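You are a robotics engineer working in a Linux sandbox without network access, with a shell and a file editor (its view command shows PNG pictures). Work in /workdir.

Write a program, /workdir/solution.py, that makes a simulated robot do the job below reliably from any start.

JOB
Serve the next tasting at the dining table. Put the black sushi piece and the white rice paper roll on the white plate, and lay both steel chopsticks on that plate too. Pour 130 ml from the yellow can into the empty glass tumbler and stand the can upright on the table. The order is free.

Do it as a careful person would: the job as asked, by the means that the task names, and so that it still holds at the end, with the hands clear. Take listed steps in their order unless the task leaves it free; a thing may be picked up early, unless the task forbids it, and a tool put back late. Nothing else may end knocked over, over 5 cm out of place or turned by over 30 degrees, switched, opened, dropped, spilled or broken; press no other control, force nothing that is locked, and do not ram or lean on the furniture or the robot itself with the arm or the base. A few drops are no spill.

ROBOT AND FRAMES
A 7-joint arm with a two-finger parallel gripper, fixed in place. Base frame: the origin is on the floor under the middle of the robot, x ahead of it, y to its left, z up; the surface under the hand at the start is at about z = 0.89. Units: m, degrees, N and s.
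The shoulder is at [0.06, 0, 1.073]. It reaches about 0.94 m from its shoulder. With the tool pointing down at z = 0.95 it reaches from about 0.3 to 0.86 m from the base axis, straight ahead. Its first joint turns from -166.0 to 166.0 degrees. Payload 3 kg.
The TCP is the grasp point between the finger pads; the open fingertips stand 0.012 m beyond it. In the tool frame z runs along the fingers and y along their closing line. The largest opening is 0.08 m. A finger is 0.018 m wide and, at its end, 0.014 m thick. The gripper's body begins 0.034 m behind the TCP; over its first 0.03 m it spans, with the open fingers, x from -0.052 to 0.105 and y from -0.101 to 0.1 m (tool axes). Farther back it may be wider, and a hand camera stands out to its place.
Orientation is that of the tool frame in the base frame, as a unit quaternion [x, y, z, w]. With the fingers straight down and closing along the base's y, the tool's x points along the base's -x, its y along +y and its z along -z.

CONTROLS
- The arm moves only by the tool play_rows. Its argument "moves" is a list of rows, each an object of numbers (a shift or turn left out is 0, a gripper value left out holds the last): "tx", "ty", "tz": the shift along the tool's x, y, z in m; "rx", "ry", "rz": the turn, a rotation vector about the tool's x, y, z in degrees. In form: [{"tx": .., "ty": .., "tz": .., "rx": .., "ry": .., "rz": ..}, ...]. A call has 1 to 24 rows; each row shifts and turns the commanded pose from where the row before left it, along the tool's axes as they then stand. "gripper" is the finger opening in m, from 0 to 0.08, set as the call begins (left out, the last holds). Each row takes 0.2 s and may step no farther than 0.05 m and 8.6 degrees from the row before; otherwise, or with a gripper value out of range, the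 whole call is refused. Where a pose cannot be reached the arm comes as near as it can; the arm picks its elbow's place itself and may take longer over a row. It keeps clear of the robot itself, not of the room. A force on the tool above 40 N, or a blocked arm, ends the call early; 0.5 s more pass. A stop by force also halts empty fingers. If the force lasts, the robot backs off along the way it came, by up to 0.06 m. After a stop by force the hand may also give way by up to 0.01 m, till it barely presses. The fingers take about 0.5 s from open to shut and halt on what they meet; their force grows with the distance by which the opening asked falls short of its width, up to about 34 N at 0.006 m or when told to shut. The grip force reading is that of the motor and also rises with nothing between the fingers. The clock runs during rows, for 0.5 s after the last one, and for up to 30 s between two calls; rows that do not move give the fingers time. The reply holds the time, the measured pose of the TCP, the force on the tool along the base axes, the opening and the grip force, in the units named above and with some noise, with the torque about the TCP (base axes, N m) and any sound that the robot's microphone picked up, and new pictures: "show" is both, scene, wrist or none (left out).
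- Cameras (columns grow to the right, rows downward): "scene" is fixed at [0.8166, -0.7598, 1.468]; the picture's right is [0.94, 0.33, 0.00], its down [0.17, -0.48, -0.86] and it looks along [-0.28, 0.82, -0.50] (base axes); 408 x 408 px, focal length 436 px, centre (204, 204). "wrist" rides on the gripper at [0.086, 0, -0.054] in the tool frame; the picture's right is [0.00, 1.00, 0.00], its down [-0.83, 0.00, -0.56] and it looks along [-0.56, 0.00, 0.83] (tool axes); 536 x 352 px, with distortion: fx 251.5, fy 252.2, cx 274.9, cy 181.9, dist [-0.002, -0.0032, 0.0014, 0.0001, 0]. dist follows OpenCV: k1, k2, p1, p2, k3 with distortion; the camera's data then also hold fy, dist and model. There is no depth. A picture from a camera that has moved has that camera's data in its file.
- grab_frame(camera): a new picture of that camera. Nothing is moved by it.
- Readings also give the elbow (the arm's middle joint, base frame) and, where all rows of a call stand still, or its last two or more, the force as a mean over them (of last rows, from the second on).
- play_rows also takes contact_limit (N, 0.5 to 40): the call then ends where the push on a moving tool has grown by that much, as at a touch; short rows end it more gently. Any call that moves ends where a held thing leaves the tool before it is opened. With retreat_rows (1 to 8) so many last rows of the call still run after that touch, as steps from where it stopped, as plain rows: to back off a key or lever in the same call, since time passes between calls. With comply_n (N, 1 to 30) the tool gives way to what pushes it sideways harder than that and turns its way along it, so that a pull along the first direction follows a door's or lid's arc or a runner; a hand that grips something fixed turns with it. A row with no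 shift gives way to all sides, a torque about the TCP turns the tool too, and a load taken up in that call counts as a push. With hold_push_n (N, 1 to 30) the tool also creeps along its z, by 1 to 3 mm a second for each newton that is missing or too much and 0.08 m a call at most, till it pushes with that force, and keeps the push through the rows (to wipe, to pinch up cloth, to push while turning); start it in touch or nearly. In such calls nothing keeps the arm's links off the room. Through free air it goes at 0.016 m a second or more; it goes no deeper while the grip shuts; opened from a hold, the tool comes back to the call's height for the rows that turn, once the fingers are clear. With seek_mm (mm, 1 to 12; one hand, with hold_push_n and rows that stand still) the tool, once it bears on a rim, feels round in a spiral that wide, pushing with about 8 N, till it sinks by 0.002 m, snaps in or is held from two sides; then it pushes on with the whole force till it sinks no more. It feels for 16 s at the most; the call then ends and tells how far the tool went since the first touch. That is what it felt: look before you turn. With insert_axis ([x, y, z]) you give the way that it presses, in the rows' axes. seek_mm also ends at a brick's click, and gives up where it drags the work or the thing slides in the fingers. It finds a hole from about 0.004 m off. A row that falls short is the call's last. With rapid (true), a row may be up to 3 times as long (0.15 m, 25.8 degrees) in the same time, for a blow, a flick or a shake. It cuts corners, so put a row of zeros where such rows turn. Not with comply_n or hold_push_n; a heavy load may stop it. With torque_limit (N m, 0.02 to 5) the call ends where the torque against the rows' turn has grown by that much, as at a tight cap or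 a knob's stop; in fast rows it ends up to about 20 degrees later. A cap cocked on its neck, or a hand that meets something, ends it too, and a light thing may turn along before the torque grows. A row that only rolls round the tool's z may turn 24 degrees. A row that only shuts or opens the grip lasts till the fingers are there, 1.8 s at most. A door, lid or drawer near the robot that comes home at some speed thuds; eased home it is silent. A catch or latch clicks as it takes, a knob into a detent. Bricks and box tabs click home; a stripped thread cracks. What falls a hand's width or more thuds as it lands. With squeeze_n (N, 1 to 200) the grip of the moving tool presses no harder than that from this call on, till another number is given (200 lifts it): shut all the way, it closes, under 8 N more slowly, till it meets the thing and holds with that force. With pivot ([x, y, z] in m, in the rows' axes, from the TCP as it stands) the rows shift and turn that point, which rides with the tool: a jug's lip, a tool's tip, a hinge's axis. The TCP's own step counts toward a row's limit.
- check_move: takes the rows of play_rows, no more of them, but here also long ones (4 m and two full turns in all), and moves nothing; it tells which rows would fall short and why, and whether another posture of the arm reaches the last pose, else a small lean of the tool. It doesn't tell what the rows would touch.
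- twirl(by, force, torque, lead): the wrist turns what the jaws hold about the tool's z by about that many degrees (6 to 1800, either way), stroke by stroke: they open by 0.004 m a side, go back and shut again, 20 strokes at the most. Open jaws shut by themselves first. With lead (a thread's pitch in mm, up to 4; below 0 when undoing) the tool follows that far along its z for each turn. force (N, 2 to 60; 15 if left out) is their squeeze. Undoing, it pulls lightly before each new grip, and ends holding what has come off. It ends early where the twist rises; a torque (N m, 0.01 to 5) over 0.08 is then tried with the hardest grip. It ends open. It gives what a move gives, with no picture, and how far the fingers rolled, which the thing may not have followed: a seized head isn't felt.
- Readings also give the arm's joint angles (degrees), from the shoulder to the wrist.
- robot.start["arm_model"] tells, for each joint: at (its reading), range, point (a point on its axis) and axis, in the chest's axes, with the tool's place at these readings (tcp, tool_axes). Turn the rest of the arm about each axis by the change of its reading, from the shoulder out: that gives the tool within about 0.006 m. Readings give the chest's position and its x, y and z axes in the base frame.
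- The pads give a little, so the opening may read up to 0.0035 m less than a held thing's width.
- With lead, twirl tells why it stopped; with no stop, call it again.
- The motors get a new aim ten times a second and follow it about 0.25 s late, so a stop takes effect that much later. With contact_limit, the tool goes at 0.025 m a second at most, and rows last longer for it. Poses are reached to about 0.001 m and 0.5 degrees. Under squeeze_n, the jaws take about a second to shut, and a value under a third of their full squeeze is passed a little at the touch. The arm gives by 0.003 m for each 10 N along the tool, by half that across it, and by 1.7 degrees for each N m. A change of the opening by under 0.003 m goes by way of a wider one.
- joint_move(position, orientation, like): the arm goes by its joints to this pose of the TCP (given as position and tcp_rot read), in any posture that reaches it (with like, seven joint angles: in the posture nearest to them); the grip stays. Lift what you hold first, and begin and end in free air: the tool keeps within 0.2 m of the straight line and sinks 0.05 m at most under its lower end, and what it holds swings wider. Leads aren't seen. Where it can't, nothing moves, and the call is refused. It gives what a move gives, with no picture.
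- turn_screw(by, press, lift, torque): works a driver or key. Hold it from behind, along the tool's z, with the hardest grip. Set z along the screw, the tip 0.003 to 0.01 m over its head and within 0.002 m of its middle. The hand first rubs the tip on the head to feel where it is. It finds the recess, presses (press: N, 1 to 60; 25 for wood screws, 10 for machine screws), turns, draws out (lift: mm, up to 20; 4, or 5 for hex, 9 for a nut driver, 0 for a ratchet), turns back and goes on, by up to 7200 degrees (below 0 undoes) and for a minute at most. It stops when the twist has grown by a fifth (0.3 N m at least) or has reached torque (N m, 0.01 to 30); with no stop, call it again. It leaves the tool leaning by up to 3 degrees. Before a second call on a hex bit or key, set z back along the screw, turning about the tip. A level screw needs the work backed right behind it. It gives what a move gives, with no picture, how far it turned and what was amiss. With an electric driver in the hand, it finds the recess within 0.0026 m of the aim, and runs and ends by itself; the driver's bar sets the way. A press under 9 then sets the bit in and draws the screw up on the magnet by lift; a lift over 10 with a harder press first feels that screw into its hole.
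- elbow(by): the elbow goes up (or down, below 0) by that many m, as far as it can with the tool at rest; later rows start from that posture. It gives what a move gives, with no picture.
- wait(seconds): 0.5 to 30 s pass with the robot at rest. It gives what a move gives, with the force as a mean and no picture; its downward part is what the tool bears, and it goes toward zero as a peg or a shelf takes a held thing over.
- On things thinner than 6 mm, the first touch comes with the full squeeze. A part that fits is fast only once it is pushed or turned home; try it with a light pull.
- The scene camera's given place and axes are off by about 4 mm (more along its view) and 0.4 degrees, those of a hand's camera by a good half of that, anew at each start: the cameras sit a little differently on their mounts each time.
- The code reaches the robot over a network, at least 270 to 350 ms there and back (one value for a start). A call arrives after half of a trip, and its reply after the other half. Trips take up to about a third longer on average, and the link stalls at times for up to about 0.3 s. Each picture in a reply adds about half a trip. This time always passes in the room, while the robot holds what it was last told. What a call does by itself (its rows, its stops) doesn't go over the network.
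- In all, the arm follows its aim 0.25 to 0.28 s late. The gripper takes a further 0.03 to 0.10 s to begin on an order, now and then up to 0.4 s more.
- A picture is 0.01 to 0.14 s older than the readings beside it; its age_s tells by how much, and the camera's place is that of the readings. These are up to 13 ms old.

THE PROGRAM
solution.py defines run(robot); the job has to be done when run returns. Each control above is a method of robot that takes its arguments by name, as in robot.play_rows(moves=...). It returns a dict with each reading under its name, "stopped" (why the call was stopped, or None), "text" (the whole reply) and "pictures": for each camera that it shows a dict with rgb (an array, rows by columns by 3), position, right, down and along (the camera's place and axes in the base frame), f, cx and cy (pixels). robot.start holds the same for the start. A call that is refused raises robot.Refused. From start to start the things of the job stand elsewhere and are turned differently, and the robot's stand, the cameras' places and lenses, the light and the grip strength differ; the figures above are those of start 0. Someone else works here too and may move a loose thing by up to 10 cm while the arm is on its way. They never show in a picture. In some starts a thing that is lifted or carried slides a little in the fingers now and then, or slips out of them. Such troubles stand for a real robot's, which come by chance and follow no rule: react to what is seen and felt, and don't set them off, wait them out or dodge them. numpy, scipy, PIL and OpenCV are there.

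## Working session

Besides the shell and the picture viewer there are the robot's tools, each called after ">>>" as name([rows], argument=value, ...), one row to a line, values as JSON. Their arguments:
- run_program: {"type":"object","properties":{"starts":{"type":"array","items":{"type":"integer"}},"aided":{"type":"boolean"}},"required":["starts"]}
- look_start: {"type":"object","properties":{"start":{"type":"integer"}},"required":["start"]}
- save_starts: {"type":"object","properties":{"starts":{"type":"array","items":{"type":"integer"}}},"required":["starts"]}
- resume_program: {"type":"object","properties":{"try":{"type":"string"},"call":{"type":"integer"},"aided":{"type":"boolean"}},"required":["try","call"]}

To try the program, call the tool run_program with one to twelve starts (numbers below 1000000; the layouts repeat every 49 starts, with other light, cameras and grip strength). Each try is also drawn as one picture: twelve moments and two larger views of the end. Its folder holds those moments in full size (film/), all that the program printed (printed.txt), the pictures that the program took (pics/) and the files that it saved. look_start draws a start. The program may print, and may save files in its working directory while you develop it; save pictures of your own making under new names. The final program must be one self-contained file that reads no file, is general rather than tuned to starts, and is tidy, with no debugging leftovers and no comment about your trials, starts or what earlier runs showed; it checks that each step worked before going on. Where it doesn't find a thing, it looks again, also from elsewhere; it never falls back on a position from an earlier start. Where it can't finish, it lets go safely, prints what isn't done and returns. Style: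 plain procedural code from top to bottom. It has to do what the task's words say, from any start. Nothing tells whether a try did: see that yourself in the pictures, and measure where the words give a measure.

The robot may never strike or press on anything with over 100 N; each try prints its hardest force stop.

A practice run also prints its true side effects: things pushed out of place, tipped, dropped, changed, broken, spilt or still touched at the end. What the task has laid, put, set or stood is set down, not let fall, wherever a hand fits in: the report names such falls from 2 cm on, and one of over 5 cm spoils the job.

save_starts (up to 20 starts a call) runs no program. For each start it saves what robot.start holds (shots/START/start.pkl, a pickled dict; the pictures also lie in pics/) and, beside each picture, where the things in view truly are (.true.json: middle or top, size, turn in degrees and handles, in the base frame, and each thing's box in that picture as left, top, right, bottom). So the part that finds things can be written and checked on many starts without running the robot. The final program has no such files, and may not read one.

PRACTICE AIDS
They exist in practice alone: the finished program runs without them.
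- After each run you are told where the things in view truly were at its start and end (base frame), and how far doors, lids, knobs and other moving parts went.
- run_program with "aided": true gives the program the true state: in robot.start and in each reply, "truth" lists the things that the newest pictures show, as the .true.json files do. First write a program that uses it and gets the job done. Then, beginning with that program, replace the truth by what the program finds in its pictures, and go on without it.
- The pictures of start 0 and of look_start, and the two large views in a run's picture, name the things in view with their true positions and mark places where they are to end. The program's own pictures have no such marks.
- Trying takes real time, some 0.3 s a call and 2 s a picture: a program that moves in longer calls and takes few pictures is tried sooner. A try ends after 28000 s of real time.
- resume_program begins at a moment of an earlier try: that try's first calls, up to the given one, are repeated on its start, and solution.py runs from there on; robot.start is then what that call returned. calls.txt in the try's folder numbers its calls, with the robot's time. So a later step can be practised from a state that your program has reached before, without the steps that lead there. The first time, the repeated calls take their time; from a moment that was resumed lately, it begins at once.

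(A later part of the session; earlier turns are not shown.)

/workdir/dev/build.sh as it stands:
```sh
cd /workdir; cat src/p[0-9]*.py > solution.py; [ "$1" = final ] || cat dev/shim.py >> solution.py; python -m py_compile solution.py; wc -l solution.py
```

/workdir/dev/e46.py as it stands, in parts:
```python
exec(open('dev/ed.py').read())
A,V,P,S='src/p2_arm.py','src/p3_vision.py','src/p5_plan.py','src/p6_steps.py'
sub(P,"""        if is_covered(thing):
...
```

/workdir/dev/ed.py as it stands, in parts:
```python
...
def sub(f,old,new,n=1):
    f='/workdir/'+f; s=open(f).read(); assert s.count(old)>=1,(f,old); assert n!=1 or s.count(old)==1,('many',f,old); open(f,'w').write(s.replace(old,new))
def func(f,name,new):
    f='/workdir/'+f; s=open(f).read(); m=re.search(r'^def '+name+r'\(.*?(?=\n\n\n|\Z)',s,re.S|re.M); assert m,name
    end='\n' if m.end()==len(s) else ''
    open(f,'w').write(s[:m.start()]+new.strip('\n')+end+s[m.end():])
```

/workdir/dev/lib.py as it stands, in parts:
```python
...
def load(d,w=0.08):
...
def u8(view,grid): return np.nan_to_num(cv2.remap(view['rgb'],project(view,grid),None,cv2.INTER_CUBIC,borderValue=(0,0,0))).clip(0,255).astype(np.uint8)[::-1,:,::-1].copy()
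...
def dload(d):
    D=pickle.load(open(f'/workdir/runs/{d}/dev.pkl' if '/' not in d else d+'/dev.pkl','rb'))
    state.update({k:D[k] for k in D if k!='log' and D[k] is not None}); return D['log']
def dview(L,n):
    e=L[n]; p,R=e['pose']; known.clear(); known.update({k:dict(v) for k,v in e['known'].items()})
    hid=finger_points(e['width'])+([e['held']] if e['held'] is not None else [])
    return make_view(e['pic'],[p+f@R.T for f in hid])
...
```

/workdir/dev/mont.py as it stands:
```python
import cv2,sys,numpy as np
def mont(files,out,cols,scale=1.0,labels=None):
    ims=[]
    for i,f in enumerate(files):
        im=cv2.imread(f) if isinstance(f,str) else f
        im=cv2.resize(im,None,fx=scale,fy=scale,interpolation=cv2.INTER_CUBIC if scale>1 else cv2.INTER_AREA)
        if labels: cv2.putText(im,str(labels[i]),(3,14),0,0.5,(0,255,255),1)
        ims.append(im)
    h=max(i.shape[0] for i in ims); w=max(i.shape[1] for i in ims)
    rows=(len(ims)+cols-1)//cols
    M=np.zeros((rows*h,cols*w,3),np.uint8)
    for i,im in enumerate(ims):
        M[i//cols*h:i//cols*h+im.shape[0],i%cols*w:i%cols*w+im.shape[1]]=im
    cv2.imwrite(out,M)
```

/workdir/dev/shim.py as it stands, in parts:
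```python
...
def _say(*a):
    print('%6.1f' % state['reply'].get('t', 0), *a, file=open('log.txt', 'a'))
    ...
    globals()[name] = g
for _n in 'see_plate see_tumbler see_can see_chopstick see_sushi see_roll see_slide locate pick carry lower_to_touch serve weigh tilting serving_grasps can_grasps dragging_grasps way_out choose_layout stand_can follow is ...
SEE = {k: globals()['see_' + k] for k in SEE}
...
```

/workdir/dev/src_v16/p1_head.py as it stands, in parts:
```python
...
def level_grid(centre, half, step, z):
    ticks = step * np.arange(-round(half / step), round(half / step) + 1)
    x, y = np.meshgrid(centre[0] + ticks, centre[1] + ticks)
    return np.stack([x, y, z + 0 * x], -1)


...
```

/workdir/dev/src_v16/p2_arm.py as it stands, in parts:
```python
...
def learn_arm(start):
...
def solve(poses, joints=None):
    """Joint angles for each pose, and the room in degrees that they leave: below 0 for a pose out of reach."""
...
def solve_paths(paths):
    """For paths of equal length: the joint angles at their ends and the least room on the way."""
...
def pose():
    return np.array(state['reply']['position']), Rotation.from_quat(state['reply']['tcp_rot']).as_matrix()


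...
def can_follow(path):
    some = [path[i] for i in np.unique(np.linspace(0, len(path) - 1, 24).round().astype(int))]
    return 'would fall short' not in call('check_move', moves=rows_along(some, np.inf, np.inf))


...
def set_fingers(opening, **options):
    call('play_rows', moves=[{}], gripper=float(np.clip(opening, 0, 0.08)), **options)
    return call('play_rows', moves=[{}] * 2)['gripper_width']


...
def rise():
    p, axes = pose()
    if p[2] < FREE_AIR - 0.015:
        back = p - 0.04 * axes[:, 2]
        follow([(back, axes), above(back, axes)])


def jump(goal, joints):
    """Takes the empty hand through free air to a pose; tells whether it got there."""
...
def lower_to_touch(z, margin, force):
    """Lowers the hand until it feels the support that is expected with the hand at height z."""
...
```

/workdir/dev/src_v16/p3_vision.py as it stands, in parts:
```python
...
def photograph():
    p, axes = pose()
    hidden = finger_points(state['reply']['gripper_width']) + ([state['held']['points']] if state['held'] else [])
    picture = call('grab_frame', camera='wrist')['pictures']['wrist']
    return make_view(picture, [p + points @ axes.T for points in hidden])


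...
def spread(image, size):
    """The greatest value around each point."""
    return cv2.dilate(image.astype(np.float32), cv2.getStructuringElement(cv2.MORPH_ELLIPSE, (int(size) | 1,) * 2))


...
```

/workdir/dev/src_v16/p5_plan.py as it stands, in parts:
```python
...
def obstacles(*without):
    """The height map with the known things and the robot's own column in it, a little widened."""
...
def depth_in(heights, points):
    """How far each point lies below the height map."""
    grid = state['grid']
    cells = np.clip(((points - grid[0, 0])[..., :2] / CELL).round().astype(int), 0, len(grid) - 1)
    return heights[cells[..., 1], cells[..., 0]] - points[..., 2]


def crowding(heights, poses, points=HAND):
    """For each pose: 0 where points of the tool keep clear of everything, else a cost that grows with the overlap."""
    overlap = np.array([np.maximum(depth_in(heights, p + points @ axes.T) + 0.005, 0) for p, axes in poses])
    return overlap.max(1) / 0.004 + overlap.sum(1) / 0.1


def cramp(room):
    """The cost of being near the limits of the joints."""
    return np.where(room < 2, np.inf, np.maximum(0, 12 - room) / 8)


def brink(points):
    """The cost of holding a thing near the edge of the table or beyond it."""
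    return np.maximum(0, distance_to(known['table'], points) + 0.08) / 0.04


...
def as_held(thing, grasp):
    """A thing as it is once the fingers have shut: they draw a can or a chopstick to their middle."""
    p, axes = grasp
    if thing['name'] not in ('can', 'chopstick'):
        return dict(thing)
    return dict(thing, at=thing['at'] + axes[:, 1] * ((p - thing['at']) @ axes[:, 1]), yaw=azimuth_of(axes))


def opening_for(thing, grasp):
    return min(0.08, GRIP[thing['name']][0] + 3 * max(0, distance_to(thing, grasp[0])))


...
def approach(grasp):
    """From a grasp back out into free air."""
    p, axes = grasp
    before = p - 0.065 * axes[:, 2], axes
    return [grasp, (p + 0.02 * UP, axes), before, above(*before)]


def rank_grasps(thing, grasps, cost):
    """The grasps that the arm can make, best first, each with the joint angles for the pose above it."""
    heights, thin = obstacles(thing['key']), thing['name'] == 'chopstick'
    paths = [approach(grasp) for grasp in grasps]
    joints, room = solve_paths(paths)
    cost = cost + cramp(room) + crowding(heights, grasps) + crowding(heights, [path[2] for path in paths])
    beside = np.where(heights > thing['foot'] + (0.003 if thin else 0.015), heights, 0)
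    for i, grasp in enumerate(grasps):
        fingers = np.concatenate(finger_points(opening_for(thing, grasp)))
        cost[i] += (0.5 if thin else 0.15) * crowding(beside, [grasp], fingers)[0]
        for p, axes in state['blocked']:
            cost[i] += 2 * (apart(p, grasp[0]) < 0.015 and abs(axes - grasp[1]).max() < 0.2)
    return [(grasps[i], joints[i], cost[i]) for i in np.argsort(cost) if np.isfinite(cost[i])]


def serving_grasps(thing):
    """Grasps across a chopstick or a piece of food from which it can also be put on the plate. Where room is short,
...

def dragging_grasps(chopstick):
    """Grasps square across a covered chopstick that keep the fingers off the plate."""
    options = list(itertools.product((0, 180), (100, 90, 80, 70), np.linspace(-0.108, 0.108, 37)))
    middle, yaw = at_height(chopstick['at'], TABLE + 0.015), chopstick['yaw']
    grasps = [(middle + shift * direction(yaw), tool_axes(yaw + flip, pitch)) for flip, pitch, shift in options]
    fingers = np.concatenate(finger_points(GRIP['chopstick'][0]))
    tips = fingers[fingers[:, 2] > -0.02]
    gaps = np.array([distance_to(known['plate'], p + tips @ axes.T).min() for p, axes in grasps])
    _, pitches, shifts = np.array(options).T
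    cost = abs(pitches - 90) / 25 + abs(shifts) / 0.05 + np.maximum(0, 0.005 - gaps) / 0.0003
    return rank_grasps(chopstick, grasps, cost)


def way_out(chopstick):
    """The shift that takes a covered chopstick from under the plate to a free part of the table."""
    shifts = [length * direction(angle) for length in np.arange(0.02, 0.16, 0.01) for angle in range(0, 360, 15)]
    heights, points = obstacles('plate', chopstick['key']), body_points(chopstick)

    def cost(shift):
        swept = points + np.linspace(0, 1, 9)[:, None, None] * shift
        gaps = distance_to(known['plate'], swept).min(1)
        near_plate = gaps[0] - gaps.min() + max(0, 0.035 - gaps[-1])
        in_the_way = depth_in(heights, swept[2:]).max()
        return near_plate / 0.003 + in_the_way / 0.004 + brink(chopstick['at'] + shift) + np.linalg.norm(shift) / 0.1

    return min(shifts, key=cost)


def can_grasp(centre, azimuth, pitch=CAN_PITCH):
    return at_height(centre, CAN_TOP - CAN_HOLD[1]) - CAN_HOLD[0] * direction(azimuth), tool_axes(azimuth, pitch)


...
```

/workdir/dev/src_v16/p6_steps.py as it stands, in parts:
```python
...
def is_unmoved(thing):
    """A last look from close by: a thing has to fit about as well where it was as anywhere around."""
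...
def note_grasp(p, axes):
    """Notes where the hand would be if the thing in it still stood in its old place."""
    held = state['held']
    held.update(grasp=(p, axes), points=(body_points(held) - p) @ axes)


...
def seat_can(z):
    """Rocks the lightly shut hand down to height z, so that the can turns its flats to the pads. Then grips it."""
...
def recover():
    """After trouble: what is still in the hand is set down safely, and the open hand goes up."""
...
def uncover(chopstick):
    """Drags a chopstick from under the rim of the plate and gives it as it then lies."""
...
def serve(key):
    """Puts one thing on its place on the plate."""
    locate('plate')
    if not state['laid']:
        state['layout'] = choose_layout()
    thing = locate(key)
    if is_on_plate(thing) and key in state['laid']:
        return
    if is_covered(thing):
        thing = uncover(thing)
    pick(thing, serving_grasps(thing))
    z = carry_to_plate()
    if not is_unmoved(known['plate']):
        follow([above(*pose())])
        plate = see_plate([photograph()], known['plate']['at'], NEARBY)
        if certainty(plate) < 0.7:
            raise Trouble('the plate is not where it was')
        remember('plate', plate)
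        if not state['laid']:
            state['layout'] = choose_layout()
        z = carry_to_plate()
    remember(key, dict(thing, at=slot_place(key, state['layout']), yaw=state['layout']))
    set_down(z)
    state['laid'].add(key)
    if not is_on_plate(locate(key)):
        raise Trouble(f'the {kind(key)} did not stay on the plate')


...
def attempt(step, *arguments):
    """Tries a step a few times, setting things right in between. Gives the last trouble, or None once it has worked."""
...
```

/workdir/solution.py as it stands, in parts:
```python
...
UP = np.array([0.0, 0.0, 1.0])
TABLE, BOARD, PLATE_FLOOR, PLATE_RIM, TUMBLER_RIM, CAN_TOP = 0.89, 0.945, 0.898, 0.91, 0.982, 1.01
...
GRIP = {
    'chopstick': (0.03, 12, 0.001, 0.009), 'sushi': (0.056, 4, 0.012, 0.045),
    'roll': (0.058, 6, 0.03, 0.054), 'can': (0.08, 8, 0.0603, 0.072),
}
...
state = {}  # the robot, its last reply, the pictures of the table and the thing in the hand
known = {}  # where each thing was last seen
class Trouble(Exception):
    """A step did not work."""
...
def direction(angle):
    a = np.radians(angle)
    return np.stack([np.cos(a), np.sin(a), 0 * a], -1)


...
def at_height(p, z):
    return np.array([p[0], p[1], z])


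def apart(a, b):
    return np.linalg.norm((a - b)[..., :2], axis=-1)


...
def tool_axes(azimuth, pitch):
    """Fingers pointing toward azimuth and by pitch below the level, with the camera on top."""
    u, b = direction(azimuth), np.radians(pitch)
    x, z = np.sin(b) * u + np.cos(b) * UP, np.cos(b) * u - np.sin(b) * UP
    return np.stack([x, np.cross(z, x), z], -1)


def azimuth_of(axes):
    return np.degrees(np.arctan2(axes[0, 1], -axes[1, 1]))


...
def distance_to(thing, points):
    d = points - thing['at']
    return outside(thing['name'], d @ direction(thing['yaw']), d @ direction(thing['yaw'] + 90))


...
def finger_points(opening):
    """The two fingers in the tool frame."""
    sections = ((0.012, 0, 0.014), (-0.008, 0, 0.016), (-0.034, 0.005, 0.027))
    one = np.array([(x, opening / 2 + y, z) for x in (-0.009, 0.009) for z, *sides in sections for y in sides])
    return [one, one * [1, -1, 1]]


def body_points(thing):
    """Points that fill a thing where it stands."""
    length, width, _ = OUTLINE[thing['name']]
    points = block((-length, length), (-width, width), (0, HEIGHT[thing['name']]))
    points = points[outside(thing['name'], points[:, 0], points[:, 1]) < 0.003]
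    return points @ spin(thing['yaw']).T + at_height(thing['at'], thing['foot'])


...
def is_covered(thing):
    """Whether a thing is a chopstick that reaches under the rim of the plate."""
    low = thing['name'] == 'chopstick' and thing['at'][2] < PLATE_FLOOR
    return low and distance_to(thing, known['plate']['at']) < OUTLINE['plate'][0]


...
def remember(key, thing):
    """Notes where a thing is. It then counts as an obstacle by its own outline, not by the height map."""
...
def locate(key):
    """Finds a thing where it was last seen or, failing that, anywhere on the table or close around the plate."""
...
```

View /workdir/dev/m1.png

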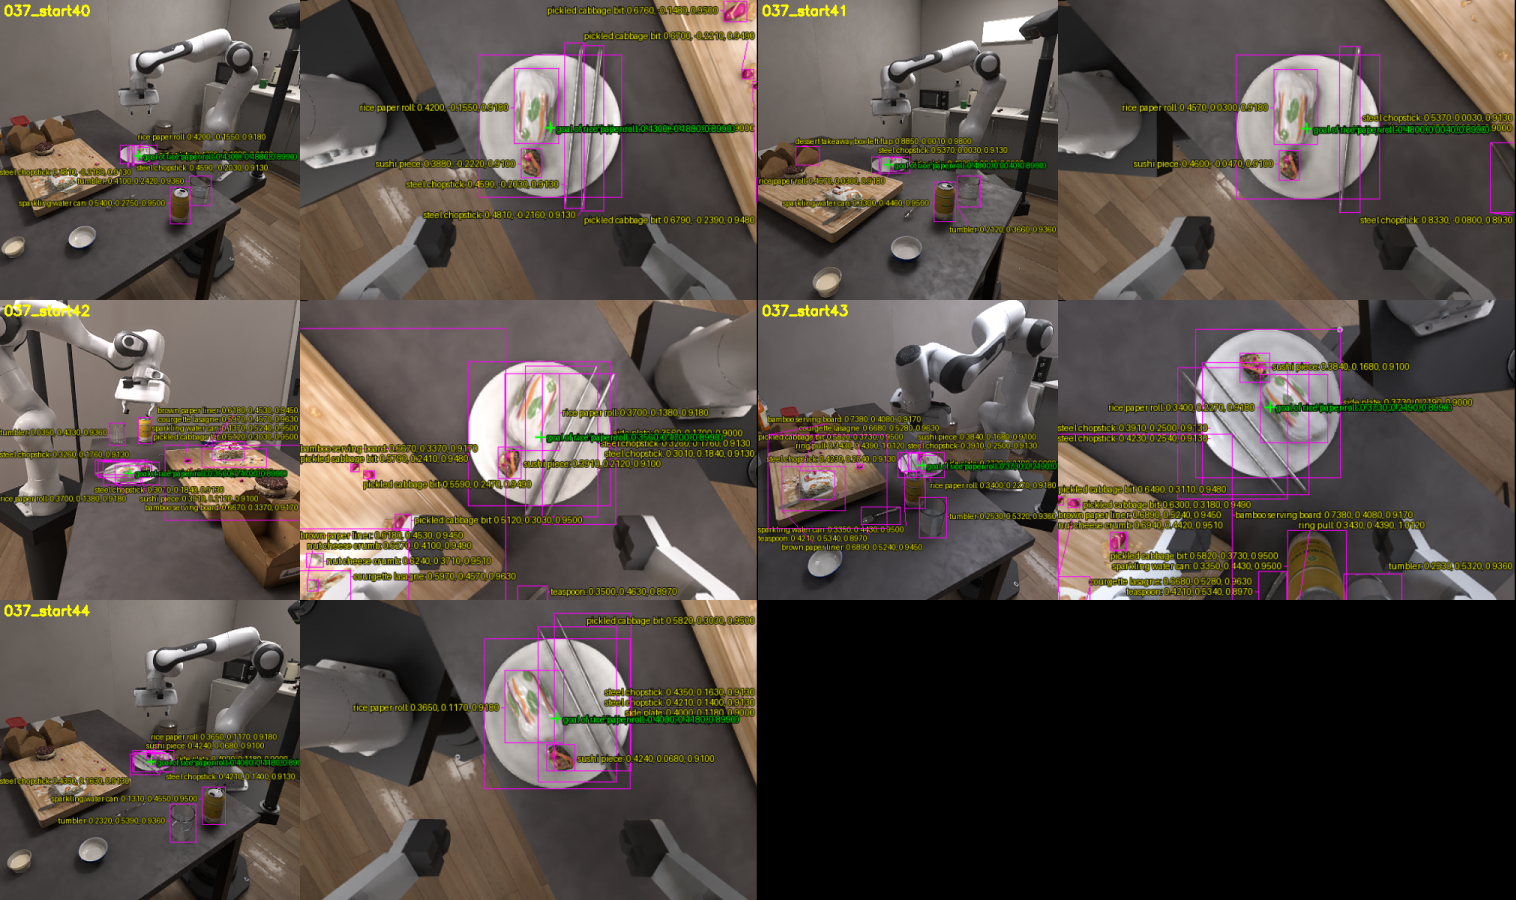

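```bash
cd /workdir; ls runs/037_start41/pics/*wrist.png | xargs -n1 basename | cut -c1-3 | tr '\n' ' '; python - <<'E'
import sys,cv2,json,glob
sys.path.insert(0,'dev')
from mont import mont
fs=sorted(glob.glob('runs/037_start41/pics/*wrist.png'))[1:]
calls=[int(l.split()[0]) for l in open('runs/037_start41/calls.txt') if 'grab_frame' in l]
print(len(fs),len(calls))
m=dict(zip(calls,fs)); ns=[94,96,98,100,104,140]
mont([cv2.imread(m[n]) for n in ns],'dev/m1.png',3,1.0,[str(n) for n in ns])
print(json.load(open(m[104].replace('png','json'))))
E
```

```text
000 005 007 009 012 014 016 019 021 024 027 029 034 037 039 042 047 064 076 079 083 086 088 091 096 113 115 117 120 123 125 130 139 141 143 145 150 159 161 164 166 171 180 182 184 186 191 199 202 204 206 210 223 234 236 240 242 244 246 251 263 274 276 280 282 284 286 291 301 308 309 316 317 320 323 327 330 333 337 345 352 360 362 366 376 378 382 384 386 388 393 395 397 399 403 411 413 415 417 422 430 432 434 436 440 448 450 452 455 459 467 469 471 473 477 485 488 490 492 496 498 500 502 122 122
{'position': [0.7862, -0.0538, 1.0539], 'right': [-0.4055, -0.9141, -0.0029], 'down': [-0.914, 0.4054, -0.0163], 'along': [0.0162, -0.004, -0.9999], 'f': 251.5, 'cx': 274.9, 'cy': 181.9, 'fy': 252.2, 'dist': [-0.002, -0.0032, 0.0014, 0.0001, 0], 'model': 'radial', 'age_s': 0.028}
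```

View /workdir/dev/m1.png

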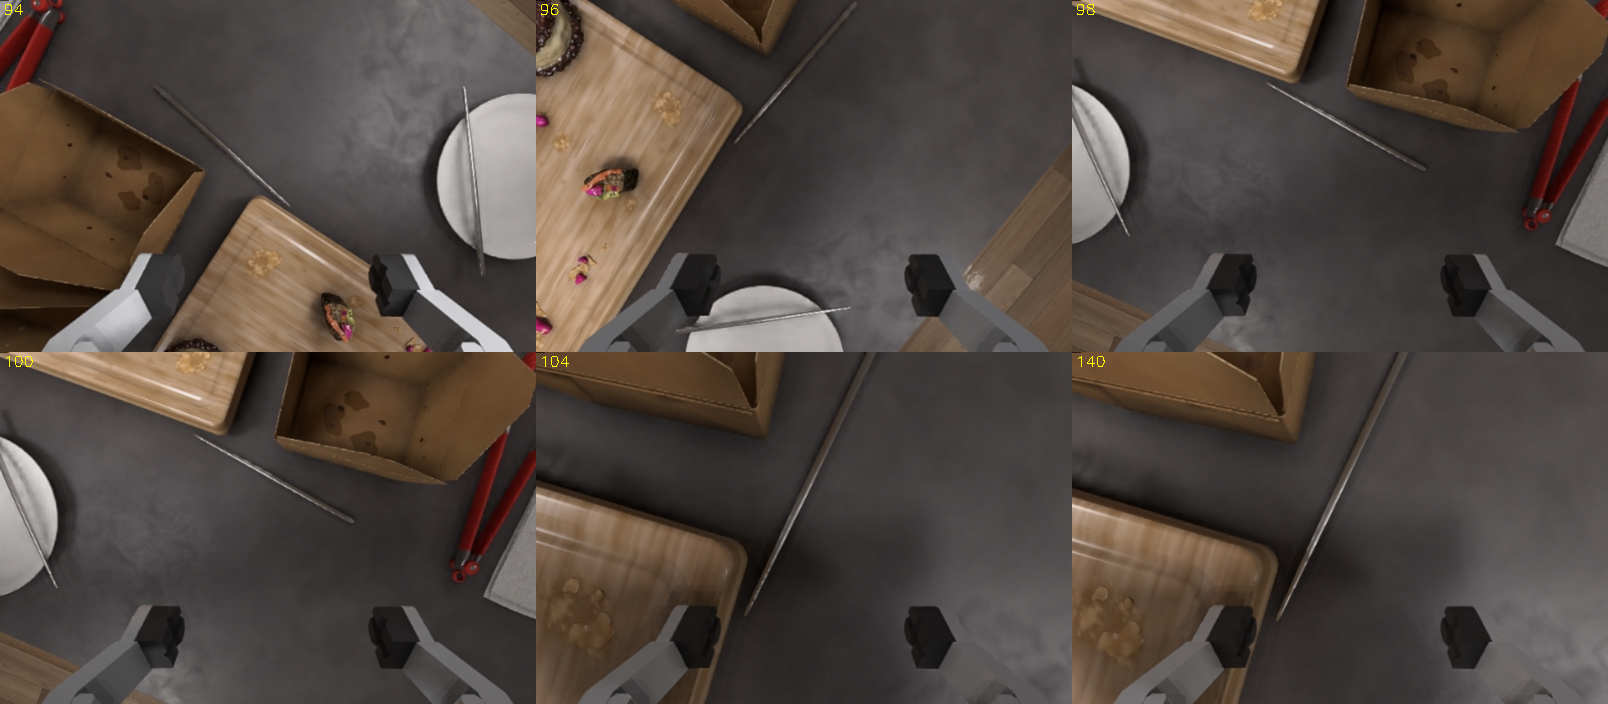

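```bash
cd /workdir; python - <<'E'
import glob,re
for f in sorted(glob.glob('runs/0[123]*/log.txt')):
    if f<'runs/018': continue
    L=open(f).read().split('\n')
    for i,l in enumerate(L):
        m=re.search(r'serving_grasps \d+ \((\[.*\]), (\S+), (\S+), (\S+)\)',l)
        if m and 'chopstick' in L[i-1] and float(m[4])>1.6:
            o=next((x for x in L[i+1:] if 'TROUBLE' in x or ' serve ' in x),'')
            print(f[5:-8],m[1],m[2],m[4],o[7:70])
E
```

```text
018_start14 [0.509, 0.091, 0.906] 70 1.61 TROUBLE in pick the fingers did not get hold of the chopstick [
019_start31 [0.217, -0.381, 0.905] 80 5.59 serve chopstick 1 -> None [0.4289 0.3426 1.1195] 0.0801 
024_start14 [0.508, 0.095, 0.906] 70 1.61 TROUBLE in pick the fingers did not get hold of the chopstick [
024_start9 [0.899, -0.195, 0.906] 70 2.33 TROUBLE in pick the fingers did not get hold of the chopstick [
031_start58 [0.898, -0.194, 0.906] 70 2.33 TROUBLE in pick the fingers did not get hold of the chopstick [
031_start60 [0.564, 0.525, 0.904] 90 19.31 TROUBLE in pick the chopstick may have been moved [0.5655 0.526
031_start60 [0.565, 0.526, 0.905] 80 19.39 TROUBLE in pick the hand met something on its way to the chopst
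031_start60 [0.565, 0.526, 0.904] 90 19.31 TROUBLE in pick the hand met something on its way to the chopst
031_start60 [0.578, 0.512, 0.905] 80 19.14 TROUBLE in pick the chopstick may have been moved [0.5676 0.507
033_start60 [0.699, 0.055, 0.905] 80 7.98 TROUBLE in follow the chopstick slipped out of the fingers [0.7
033_start60 [0.705, 0.028, 0.904] 90 4.78 TROUBLE in serve the plate is not where it was [ 0.5329 -0.0277
```

```bash
cd /workdir; cp -r src dev/src_v17; cat > dev/e47.py <<'E'
exec(open('dev/ed.py').read())
A,V,P,S='src/p2_arm.py','src/p3_vision.py','src/p5_plan.py','src/p6_steps.py'
func(P,'rank_grasps','''
def rank_grasps(thing, grasps, cost, shut=False):
    """The grasps that the arm can make, best first, each with the joint angles for the pose above it and its cost."""
    heights, thin = obstacles(thing['key']), thing['name'] == 'chopstick'
    paths = [approach(grasp) for grasp in grasps]
    joints, room = solve_paths(paths)
    cost = cost + cramp(room) + crowding(heights, grasps) + crowding(heights, [path[2] for path in paths])
    beside = np.where(heights > thing['foot'] + (0.003 if thin else 0.015), heights, 0)
    for i, grasp in enumerate(grasps):
        fingers = np.concatenate(finger_points(0 if shut else opening_for(thing, grasp)))
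        cost[i] += (0.5 if thin else 0.15) * crowding(beside, [grasp], fingers)[0]
        for p, axes in state['blocked']:
            if apart(p, grasp[0]) < 0.015 and abs(axes - grasp[1]).max() < 0.2:
                cost[i] = 1.3 * cost[i] + 2
    return [(grasps[i], joints[i], cost[i]) for i in np.argsort(cost) if np.isfinite(cost[i])]
''')
func(P,'dragging_grasps','''
def dragging_poses(chopstick):
    """Poses in which the tips of the shut fingers rest on a chopstick."""
    options = list(itertools.product(np.arange(0, 360, 15), (100, 90, 80), np.linspace(-0.105, 0.105, 15)))
    middle, yaw = at_height(chopstick['at'], TABLE + 0.018), chopstick['yaw']
    poses = [(middle + shift * direction(yaw), tool_axes(yaw + turn, pitch)) for turn, pitch, shift in options]
    _, pitches, shifts = np.array(options).T
    over_plate = np.maximum(0, 0.022 - distance_to(known['plate'], np.array([p for p, _ in poses])))
    return rank_grasps(chopstick, poses, abs(pitches - 90) / 10 + abs(shifts) / 0.05 + over_plate / 0.0005, shut=True)
''')
func(P,'way_out','''
def way_out(chopstick):
    """The shift by which the hand can drag a chopstick over the free table to where there is room to take it."""
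    shifts = [length * direction(angle) for length in np.arange(0.03, 0.16, 0.015) for angle in range(0, 360, 15)]
    heights, beside_plate = obstacles(chopstick['key']), obstacles('plate', chopstick['key'])
    grasps = [(at_height(chopstick['at'] + shift, TABLE + 0.014), tool_axes(chopstick['yaw'] + flip, 90))
              for shift in shifts for flip in (0, 180)]
    cost = (np.minimum(cramp(solve(grasps)[1]), 2) + crowding(spread(heights, 3), grasps) / 3).reshape(-1, 2).min(1)
    (p, axes), points = pose(), body_points(chopstick)
    for i, shift in enumerate(shifts):
        way = np.outer(np.linspace(0, 1, 9), shift)
        gaps = distance_to(known['plate'], points + way[:, None]).min(1)
        cost[i] += (gaps[0] - gaps.min() + max(0, 0.035 - gaps[-1])) / 0.003
        cost[i] += depth_in(beside_plate, points + way[2:, None]).max() / 0.004
        cost[i] += crowding(heights, [(p + step, axes) for step in way[2::2]]).max()
        cost[i] += brink(chopstick['at'] + shift) + brink(p + shift) + np.linalg.norm(shift) / 0.1
    return shifts[np.argmin(cost)]
''')
func(S,'pick','''
def reach_for(thing, grasps, shut=False):
    """Takes the hand to the first grasp that the arm can make; at a chopstick, down till the fingertips touch."""
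    name = thing['name']
    for grasp, joints, _ in grasps[:6]:
        _, lifted, before, over = approach(grasp)
        if jump(over, joints) and can_follow([before, grasp, lifted]):
            break
    else:
        raise Trouble(f'the {name} is out of reach')
    follow([before], 0.015)
    if all(apart(thing['at'], p) > 0.005 for p in state['doubted']) and not is_unmoved(thing):
        state['doubted'].append(thing['at'])
        raise Trouble(f'the {name} may have been moved')
    set_fingers(0 if shut else opening_for(thing, grasp), squeeze_n=GRIP[name][1])
    p, axes = grasp
    near = p + {'chopstick': 0.006, 'can': 0.003}.get(name, 0) * UP
    touched = follow([(near, axes)], 0.004, contact_limit=2)
    if touched and np.linalg.norm(pose()[0] - near) > (0.016 if name == 'chopstick' else 0.006):
        state['blocked'].append(grasp)
        raise Trouble(f'the hand met something on its way to the {name}')
    if name == 'chopstick':
        lower_to_touch(p[2] - 0.002, 0.02, 2)
    return grasp


def pick(thing, grasps):
    """Takes a thing and lifts it a little."""
    name = thing['name']
    _, squeeze, least, most = GRIP[name]
    grasp = reach_for(thing, grasps)
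    width = set_fingers(0, squeeze_n=squeeze)
    if name == 'can' and least < width < most:
        width = seat_can(grasp[0][2])
    if not least < width < most:
        if pose()[0][2] > grasp[0][2] + 0.004:
            state['blocked'].append(grasp)
        set_fingers(opening_for(thing, grasp))
        raise Trouble(f'the fingers did not get hold of the {name}')
    p, axes = pose()
    state['held'] = dict(as_held(thing, (p, axes)), width=width)
    note_grasp(p, axes)
    if name == 'can':
        state['held'].update({'view': photograph(), 'first grasp': (p, axes), 'swing': 0, 'slide': np.zeros(3)})
    follow([(p + 0.018 * UP, axes)], 0.005)
''')
func(S,'uncover','''
def is_hemmed_in(thing, grasps):
    """Whether a thing is a chopstick on the table that leaves the hand no room to take it."""
    if thing['name'] != 'chopstick' or thing['foot'] != TABLE:
        return False
    return is_covered(thing) or not grasps or grasps[0][2] > 4.5


def drag_clear(chopstick):
    """Draws a chopstick into the open with the fingertips resting on it."""
    reach_for(chopstick, dragging_poses(chopstick), shut=True)
    (p, axes), shift = pose(), way_out(chopstick)
    follow([(p + shift, axes)], 0.007, hold_push_n=4)
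    remember(chopstick['key'], dict(chopstick, at=chopstick['at'] + shift))
    rise()
    set_fingers(0.08)
''')
sub(S,"""    if is_covered(thing):
        thing = uncover(thing)
    pick(thing, serving_grasps(thing))""","""    grasps = serving_grasps(thing)
    if is_hemmed_in(thing, grasps):
        drag_clear(thing)
        thing = locate(key)
        grasps = serving_grasps(thing)
    if is_covered(thing):
        raise Trouble('the chopstick still lies under the plate')
    pick(thing, grasps)""")
s=open('dev/shim.py').read().replace('dragging_grasps','dragging_poses').replace('way_out choose','way_out drag_clear choose'); open('dev/shim.py','w').write(s)
E
python dev/e47.py; for f in src/p*.py; do awk -v f=$f 'length>120{print f":"NR": "$0}' $f; done
cat > dev/exp_hem.py <<'E'


def _run(robot):
    state.update(robot=robot, reply=robot.start, held=None, mount=np.zeros(6), blocked=[], doubted=[], laid=set())
    learn_arm(robot.start)
    attempt(learn_table)
    stick = dict(name='chopstick', score=1)
    remember('chopstick 1', dict(stick, at=np.array([0.537, 0.003, 0.913]), yaw=91))
    remember('chopstick 2', dict(stick, at=np.array([0.833, -0.08, 0.893]), yaw=131))
    for _ in range(3):
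        try:
            recover(); serve('chopstick 2'); break
        except Trouble as e:
            print(e)
    recover()
_f2 = follow
def follow(path, *a, **k):
    r = _f2(path, *a, **k)
    if 'hold_push_n' in k: _say('PUSH', pose()[0], state['reply']['ft_force'], state['reply']['text'][:300])
    return r
E
bash dev/build.sh; cat dev/exp_hem.py >> solution.py
```

```text
1529 solution.py
```

>>> resume_program(try="037_start41", call=92, aided=true)

```text
start 41: the program ran to its end; ended at 373 s after 86 calls; force stops 0; side effects: none; picture: runs/038_start41/film.png
truly, at the start (base frame, m): steel chopstick middle [0.762, -0.092, 0.893], turned 132.0 degrees; side plate middle [0.48, 0.004, 0.9], turned -46.0 degrees; steel chopstick middle [0.637, -0.246, 0.893], turned -75.0 degrees; sushi piece middle [0.727, 0.114, 0.958]; rice paper roll middle [0.829, 0.239, 0.966]; sparkling water can middle [0.531, 0.482, 0.95], turned 136.0 degrees; tumbler middle [0.212, 0.366, 0.936], turned 91.0 degrees; ring pull middle [0.524, 0.488, 1.012], turned to 16.0 degrees (shut 0.0, open 80.0)
truly, at the end (base frame, m): steel chopstick middle [0.833, -0.08, 0.893], turned 131.0 degrees; side plate middle [0.48, 0.004, 0.9], turned -46.0 degrees; steel chopstick middle [0.537, 0.003, 0.913], turned -89.0 degrees; sushi piece middle [0.727, 0.114, 0.958]; rice paper roll middle [0.829, 0.239, 0.966]; sparkling water can middle [0.531, 0.482, 0.95], turned 136.0 degrees; tumbler middle [0.212, 0.366, 0.936], turned 91.0 degrees; dessert takeaway box left flap middle [0.885, 0.001, 0.98], turned to 88.0 degrees (shut 0.0, open 100.0); dessert takeaway box front flap middle [0.909, -0.107, 0.982], turned to 100.0 degrees (shut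 0.0, open 100.0); pickled cabbage bit middle [0.8, 0.187, 0.951], turned -45.0 degrees; chocolate cookie sandwich middle [0.889, 0.172, 0.965]; dessert takeaway box back flap middle [0.991, 0.006, 0.982], turned to 86.0 degrees (shut 0.0, open 100.0); dessert takeaway box middle [0.952, -0.048, 0.922], turned -36.0 degrees; bamboo serving board middle [0.738, 0.266, 0.917], turned -40.0 degrees; lasagne takeaway box left flap middle [0.987, 0.122, 0.98], turned to 90.0 degrees (shut 0.0, open 100.0); lasagne takeaway box front flap middle [1.03, 0.025, 0.982], turned to 84.0 degrees (shut 0.0, open 100.0)
truly, parts that move: ring pull turns from 0 (shut) to 80 (open) degrees: 16 at the start, 16 to 16 on the way, 16 at the end; dessert takeaway box left flap turns from 0 (shut) to 100 (open) degrees: 88 at the start, 88 to 88 on the way, 88 at the end; dessert takeaway box front flap turns from 0 (shut) to 100 (open) degrees: 100 at the start, 100 to 100 on the way, 100 at the end; dessert takeaway box right flap turns from 0 (shut) to 100 (open) degrees: 104 at the start, 104 to 104 on the way, 104 at the end; dessert takeaway box back flap turns from 0 (shut) to 100 (open) degrees: 86 at the start, 86 to 86 on the way, 86 at the end; lasagne takeaway box front flap turns from 0 (shut) to 100 (open) degrees: 84 at the start, 84 to 84 on the way, 84 at the end; lasagne takeaway box left flap turns from 0 (shut) to 100 (open) degrees: 90 at the start, 90 to 90 on the way, 90 at the end; lasagne takeaway box back flap turns from 0 (shut) to 100 (open) degrees: 62 at the start, 62 to 62 on the way, 62 at the end
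the hand met something on its way to the chopstick
the hand met something on its way to the chopstick
the hand met something on its way to the chopstick
```

```bash
cd /workdir; cp dev/final_v1.py solution.py; sed -n 9,70p runs/038_start41/log.txt | cut -c1-190
```

```text
 226.0 learn_table -> None [0.4229 0.1022 1.116 ] 0.0791 
 247.2    see_plate [2v n12] plate [0.4803 0.0036] yaw 0 sc 0.82
 247.2 locate plate -> plate [0.4803 0.0036] yaw 0 sc 0.82 [0.5774 0.0609 1.1161] 0.0791 
 247.2 choose_layout -> 270.50086908953716 [0.5774 0.0609 1.1161] 0.0791 
 256.3    see_chopstick [2v n14] chopstick [ 0.8347 -0.0829] yaw 131 sc 0.74
 256.3 locate chopstick 2 -> chopstick 2 [ 0.8347 -0.0829] yaw 131 sc 0.74 [ 0.7993 -0.1675  1.1202] 0.0791 
 256.3 serving_grasps 450 ([0.787, -0.056, 0.907], 55, 160, 54.62)
 256.3 dragging_poses 641 ([0.766, -0.004, 0.908], 80, 26, 23.92)
 267.4    see_chopstick [1v n15] chopstick [ 0.831 -0.085] yaw 131 sc 0.69
 267.4    see_chopstick [1v n15] chopstick [ 0.8305 -0.0844] yaw 131 sc 0.69
 267.4 is_unmoved chopstick 2 [ 0.8347 -0.0829] yaw 131 sc 0.74 -> True [ 0.7549 -0.0093  0.971 ] 0.0791 
 278.4 TROUBLE in drag_clear the hand met something on its way to the chopstick [ 0.7588 -0.0079  0.9557] 0.0
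 290.8    see_plate [2v n17] plate [0.4805 0.0035] yaw 0 sc 0.82
 290.8 locate plate -> plate [0.4805 0.0035] yaw 0 sc 0.82 [ 0.5901 -0.0245  1.1164] 0.0799 
 290.8 choose_layout -> 270.4840558075012 [ 0.5901 -0.0245  1.1164] 0.0799 
 300.1    see_chopstick [2v n19] chopstick [ 0.8348 -0.0828] yaw 131 sc 0.75
 300.1 locate chopstick 2 -> chopstick 2 [ 0.8348 -0.0828] yaw 131 sc 0.75 [0.82   0.0101 1.1192] 0.0799 
 300.1 serving_grasps 450 ([0.787, -0.056, 0.907], 55, 160, 55.29)
 300.1 dragging_poses 641 ([0.766, -0.004, 0.908], 90, 11, 26.29)
 310.3    see_chopstick [1v n20] chopstick [ 0.8306 -0.0827] yaw 130 sc 0.66
 310.3    see_chopstick [1v n20] chopstick [ 0.8291 -0.0812] yaw 130 sc 0.66
 310.3 is_unmoved chopstick 2 [ 0.8348 -0.0828] yaw 131 sc 0.75 -> True [ 0.7661 -0.0054  0.9724] 0.0799 
 321.0 TROUBLE in drag_clear the hand met something on its way to the chopstick [ 0.7652 -0.0045  0.9575] 0.0002
 333.5    see_plate [2v n22] plate [0.4804 0.0034] yaw 0 sc 0.83
 333.5 locate plate -> plate [0.4804 0.0034] yaw 0 sc 0.83 [ 0.5793 -0.052   1.1155] 0.0796 
 333.5 choose_layout -> 270.48132484318796 [ 0.5793 -0.052   1.1155] 0.0796 
 342.7    see_chopstick [2v n24] chopstick [ 0.8336 -0.0815] yaw 131 sc 0.75
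 342.7 locate chopstick 2 -> chopstick 2 [ 0.8336 -0.0815] yaw 131 sc 0.75 [0.8204 0.0105 1.1198] 0.0796 
 342.7 serving_grasps 453 ([0.786, -0.055, 0.907], 55, 160, 53.91)
 342.7 dragging_poses 643 ([0.765, -0.002, 0.908], 80, -19, 18.22)
 353.7    see_chopstick [1v n25] chopstick [ 0.831  -0.0779] yaw 131 sc 0.56
 353.7    see_chopstick [1v n25] chopstick [ 0.8289 -0.0755] yaw 131 sc 0.56
 353.7 is_unmoved chopstick 2 [ 0.8336 -0.0815] yaw 131 sc 0.75 -> True [0.7553 0.0013 0.973 ] 0.0796 
 364.4 TROUBLE in drag_clear the hand met something on its way to the chopstick [ 0.7571 -0.0003  0.9587] 0.0
```

```bash
cd /workdir; cat > dev/t_hem.py <<'E'
exec(open('dev/lib.py').read())
L=dload('038_start41'); V=[dview(L,n) for n in (13,14,18,19)]; dview(L,15)
st=known['chopstick 2']; h=obstacles('chopstick 2')
for t in L[14]['truth']:
    if 'box' in t['name'] or 'board' in t['name']: print(t)
print(known['board'],state['axis'])
ims=[]
for z,v in ((.893,V[0]),(.945,V[0]),(.955,V[3])):
    g=level_grid(st['at'],.2,.0008,z); im=u8(v,g)
    H=(depth_in(h,g)+z)[::-1]
    for lv,c in ((.93,(0,255,0)),(1.0,(0,0,255)),(.9,(255,0,0))):
        m=(H>lv).astype(np.uint8); im[(m-cv2.erode(m,np.ones((3,3))))>0]=c
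    im[abs(distance_to(st,g))[::-1]<.0005]=(0,255,255); im[abs(distance_to(known['board'],g))[::-1]<.0005]=(255,255,255)
    ims.append(im)
mont(ims,'dev/m1.png',3,1,['.893','.945','.955'])
E
python dev/t_hem.py
```

```text
{'name': 'dessert takeaway box front flap', 'centre': [0.909, -0.107, 0.982], 'handles': [[0.906, -0.112, 1.013]], 'moves': 'turns', 'axis': [0.81, -0.59, 0.0], 'pivot': [0.912, -0.103, 0.955], 'now': 100.0, 'shut_open': [0.0, 100.0]}
{'name': 'dessert takeaway box left flap', 'centre': [0.885, 0.001, 0.98], 'handles': [[0.885, 0.001, 1.011]], 'moves': 'turns', 'axis': [-0.59, -0.81, 0.0], 'pivot': [0.884, 0.002, 0.953], 'now': 88.0, 'shut_open': [0.0, 100.0]}
{'name': 'dessert takeaway box right flap', 'centre': [1.026, -0.101, 0.979], 'handles': [[1.032, -0.106, 1.01]], 'moves': 'turns', 'axis': [0.59, 0.81, 0.0], 'pivot': [1.021, -0.098, 0.953], 'now': 104.0, 'shut_open': [0.0, 100.0]}
{'name': 'dessert takeaway box', 'centre': [0.952, -0.048, 0.922], 'size': [0.17, 0.138, 0.064], 'yaw': -36.0, 'tilt': 0, 'foot_top_z': [0.89, 0.953]}
{'name': 'dessert takeaway box back flap', 'centre': [0.991, 0.006, 0.982], 'handles': [[0.99, 0.004, 1.014]], 'moves': 'turns', 'axis': [-0.81, 0.59, 0.0], 'pivot': [0.992, 0.008, 0.955], 'now': 86.0, 'shut_open': [0.0, 100.0]}
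{'name': 'lasagne takeaway box front flap', 'centre': [1.03, 0.025, 0.982], 'handles': [[1.032, 0.027, 1.014]], 'moves': 'turns', 'axis': [0.88, -0.47, 0.0], 'pivot': [1.029, 0.022, 0.955], 'now': 84.0, 'shut_open': [0.0, 100.0]}
{'name': 'lasagne takeaway box left flap', 'centre': [0.987, 0.122, 0.98], 'handles': [[0.987, 0.122, 1.011]], 'moves': 'turns', 'axis': [-0.47, -0.88, 0.0], 'pivot': [0.987, 0.122, 0.953], 'now': 90.0, 'shut_open': [0.0, 100.0]}
{'name': 'board', 'score': 0.7429906725883484, 'at': array([0.7362, 0.2653, 0.945 ]), 'yaw': 140.0, 'view': None} [ 0.06   -0.0001  0.    ]
```

View /workdir/dev/m1.png

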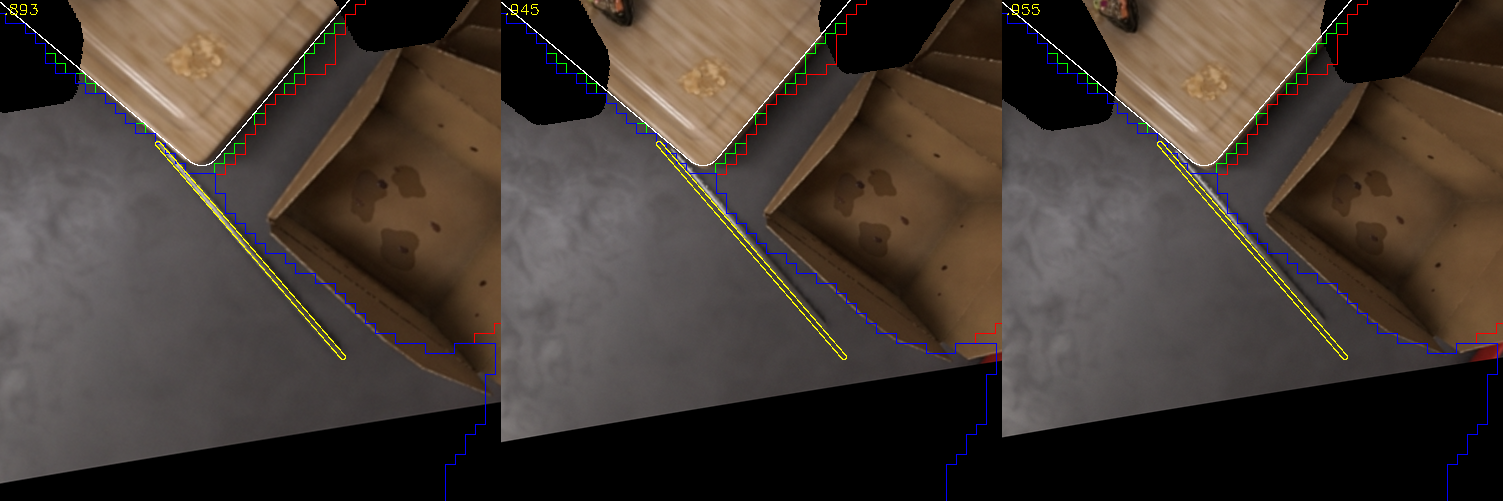

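```bash
cd /workdir; cat > dev/e48.py <<'E'
exec(open('dev/ed.py').read())
A,V,P,S='src/p2_arm.py','src/p3_vision.py','src/p5_plan.py','src/p6_steps.py'
sub(P,"def rank_grasps(thing, grasps, cost, shut=False):","def rank_grasps(thing, grasps, cost, opening=None):")
sub(P,"finger_points(0 if shut else opening_for(thing, grasp))","finger_points(opening or opening_for(thing, grasp))")
sub(S,"def reach_for(thing, grasps, shut=False):","def reach_for(thing, grasps, opening=None):")
sub(S,"set_fingers(0 if shut else opening_for(thing, grasp),","set_fingers(opening or opening_for(thing, grasp),")
func(P,'dragging_poses','''
def dragging_poses(chopstick):
    """Poses in which one fingertip of the open hand rests on a chopstick; if it leans, its edge hooks behind it."""
    fingers, poses, cost = np.concatenate(finger_points(0.08)), [], []
    choices = np.arange(0, 360, 15), (90, 65, 48), (-1, 1), np.linspace(-0.1, 0.1, 11)
    for turn, pitch, side, shift in itertools.product(*choices):
        axes = tool_axes(chopstick['yaw'] + turn, pitch)
        spot = at_height(chopstick['at'], TABLE + 0.004) + shift * direction(chopstick['yaw'])
        p = spot - axes @ [0 if pitch == 90 else -0.012, side * 0.046, 0.012]
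        points = p + fingers @ axes.T
        gap = min(distance_to(known['plate'], points[points[:, 2] < PLATE_RIM + 0.005]).min(),
                  distance_to(known['board'], points).min())
        poses.append((p, axes))
        cost.append((90 - pitch) / 50 + abs(shift) / 0.05 + max(0, 0.005 - gap) / 0.0002)
    return rank_grasps(chopstick, poses, np.array(cost), 0.08)
''')
func(S,'drag_clear','''
def drag_clear(chopstick):
    """Draws a chopstick into the open with a fingertip."""
    reach_for(chopstick, dragging_poses(chopstick), 0.08)
    (p, axes), shift = pose(), way_out(chopstick)
    follow([(p - 0.001 * UP, axes), (p - 0.001 * UP + shift, axes)], 0.007)
    remember(chopstick['key'], dict(chopstick, at=chopstick['at'] + shift))
    follow([(p + shift + 0.02 * UP, axes)], 0.007)
''')
E
python dev/e48.py; cat > dev/t_hem2.py <<'E'
exec(open('dev/lib.py').read())
for d,n,k in (('038_start41',15,'chopstick 2'),('034_start60',15,'chopstick 1')):
    L=dload(d); dview(L,n); st=known[k]
    t=time.time(); R=dragging_poses(st); print(time.time()-t)
    for g,j,c in R[:4]: print(g[0],round(float(np.degrees(np.arcsin(-g[1][2,2])))),round(azimuth_of(g[1])),round(c,2))
    g=R[0][0]; state['reply']=dict(position=g[0],tcp_rot=Rotation.from_matrix(g[1]).as_quat()); t=time.time(); print(way_out(st),time.time()-t)
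E
python dev/t_hem2.py
sed -i "s/if 'hold_push_n' in k:/if a == (0.007,):/; s/, state\['reply'\]\['text'\]\[:300\]//" dev/exp_hem.py; bash dev/build.sh; cat dev/exp_hem.py >> solution.py
```

```text
0.8734614849090576
[ 0.9098 -0.2034  0.9109] 48 11 2.84
[ 0.857  -0.1426  0.9109] 48 71 15.52
[ 0.8439 -0.1275  0.9109] 48 71 18.52
[ 0.8308 -0.1124  0.9109] 48 71 19.01
[-0.   -0.12  0.  ] 0.1351933479309082
0.8550629615783691
[0.7182 0.0201 0.9099] 65 9 2.5
[0.7062 0.0182 0.9099] 65 -6 2.5
[0.7292 0.025  0.9099] 65 24 2.5
[0.7387 0.0326 0.9099] 65 39 2.5
[ 0.0375 -0.065   0.    ] 0.13326573371887207
1534 solution.py
```

>>> resume_program(try="037_start41", call=92, aided=true)

```text
start 41: the program ran to its end; ended at 480 s after 121 calls; force stops 0; side effects: none; picture: runs/039_start41/film.png
truly, at the start (base frame, m): steel chopstick middle [0.762, -0.092, 0.893], turned 132.0 degrees; side plate middle [0.48, 0.004, 0.9], turned -46.0 degrees; steel chopstick middle [0.637, -0.246, 0.893], turned -75.0 degrees; sushi piece middle [0.727, 0.114, 0.958]; rice paper roll middle [0.829, 0.239, 0.966]; sparkling water can middle [0.531, 0.482, 0.95], turned 136.0 degrees; tumbler middle [0.212, 0.366, 0.936], turned 91.0 degrees; ring pull middle [0.524, 0.488, 1.012], turned to 16.0 degrees (shut 0.0, open 80.0)
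truly, at the end (base frame, m): steel chopstick middle [0.835, -0.121, 0.893], turned 130.0 degrees; side plate middle [0.48, 0.004, 0.9], turned -46.0 degrees; steel chopstick middle [0.537, 0.003, 0.913], turned -89.0 degrees; sushi piece middle [0.727, 0.114, 0.958]; rice paper roll middle [0.829, 0.239, 0.966]; sparkling water can middle [0.531, 0.482, 0.95], turned 136.0 degrees; tumbler middle [0.212, 0.366, 0.936], turned 91.0 degrees; dessert takeaway box left flap middle [0.885, 0.001, 0.98], turned to 88.0 degrees (shut 0.0, open 100.0); dessert takeaway box front flap middle [0.909, -0.107, 0.982], turned to 100.0 degrees (shut 0.0, open 100.0); dessert takeaway box middle [0.952, -0.048, 0.922], turned -36.0 degrees; dessert takeaway box back flap middle [0.991, 0.006, 0.982], turned to 86.0 degrees (shut 0.0, open 100.0); pickled cabbage bit middle [0.8, 0.187, 0.951], turned -45.0 degrees; chocolate cookie sandwich middle [0.889, 0.172, 0.965]; dessert takeaway box right flap middle [1.026, -0.101, 0.979], turned to 104.0 degrees (shut 0.0, open 100.0); lasagne takeaway box front flap middle [1.03, 0.025, 0.982], turned to 84.0 degrees (shut 0.0, open 100.0); lasagne takeaway box left flap middle [0.987, 0.122, 0.98], turned to 90.0 degrees (shut 0.0, open 100.0)
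truly, parts that move: ring pull turns from 0 (shut) to 80 (open) degrees: 16 at the start, 16 to 16 on the way, 16 at the end; dessert takeaway box left flap turns from 0 (shut) to 100 (open) degrees: 88 at the start, 88 to 88 on the way, 88 at the end; dessert takeaway box front flap turns from 0 (shut) to 100 (open) degrees: 100 at the start, 100 to 100 on the way, 100 at the end; lasagne takeaway box left flap turns from 0 (shut) to 100 (open) degrees: 90 at the start, 90 to 90 on the way, 90 at the end; dessert takeaway box back flap turns from 0 (shut) to 100 (open) degrees: 86 at the start, 86 to 86 on the way, 86 at the end; lasagne takeaway box front flap turns from 0 (shut) to 100 (open) degrees: 84 at the start, 84 to 84 on the way, 84 at the end; dessert takeaway box right flap turns from 0 (shut) to 100 (open) degrees: 104 at the start, 104 to 104 on the way, 104 at the end; lasagne takeaway box back flap turns from 0 (shut) to 100 (open) degrees: 62 at the start, 62 to 62 on the way, 62 at the end
the chopstick may have been moved
the hand met something on its way to the chopstick
the fingers did not get hold of the chopstick
```

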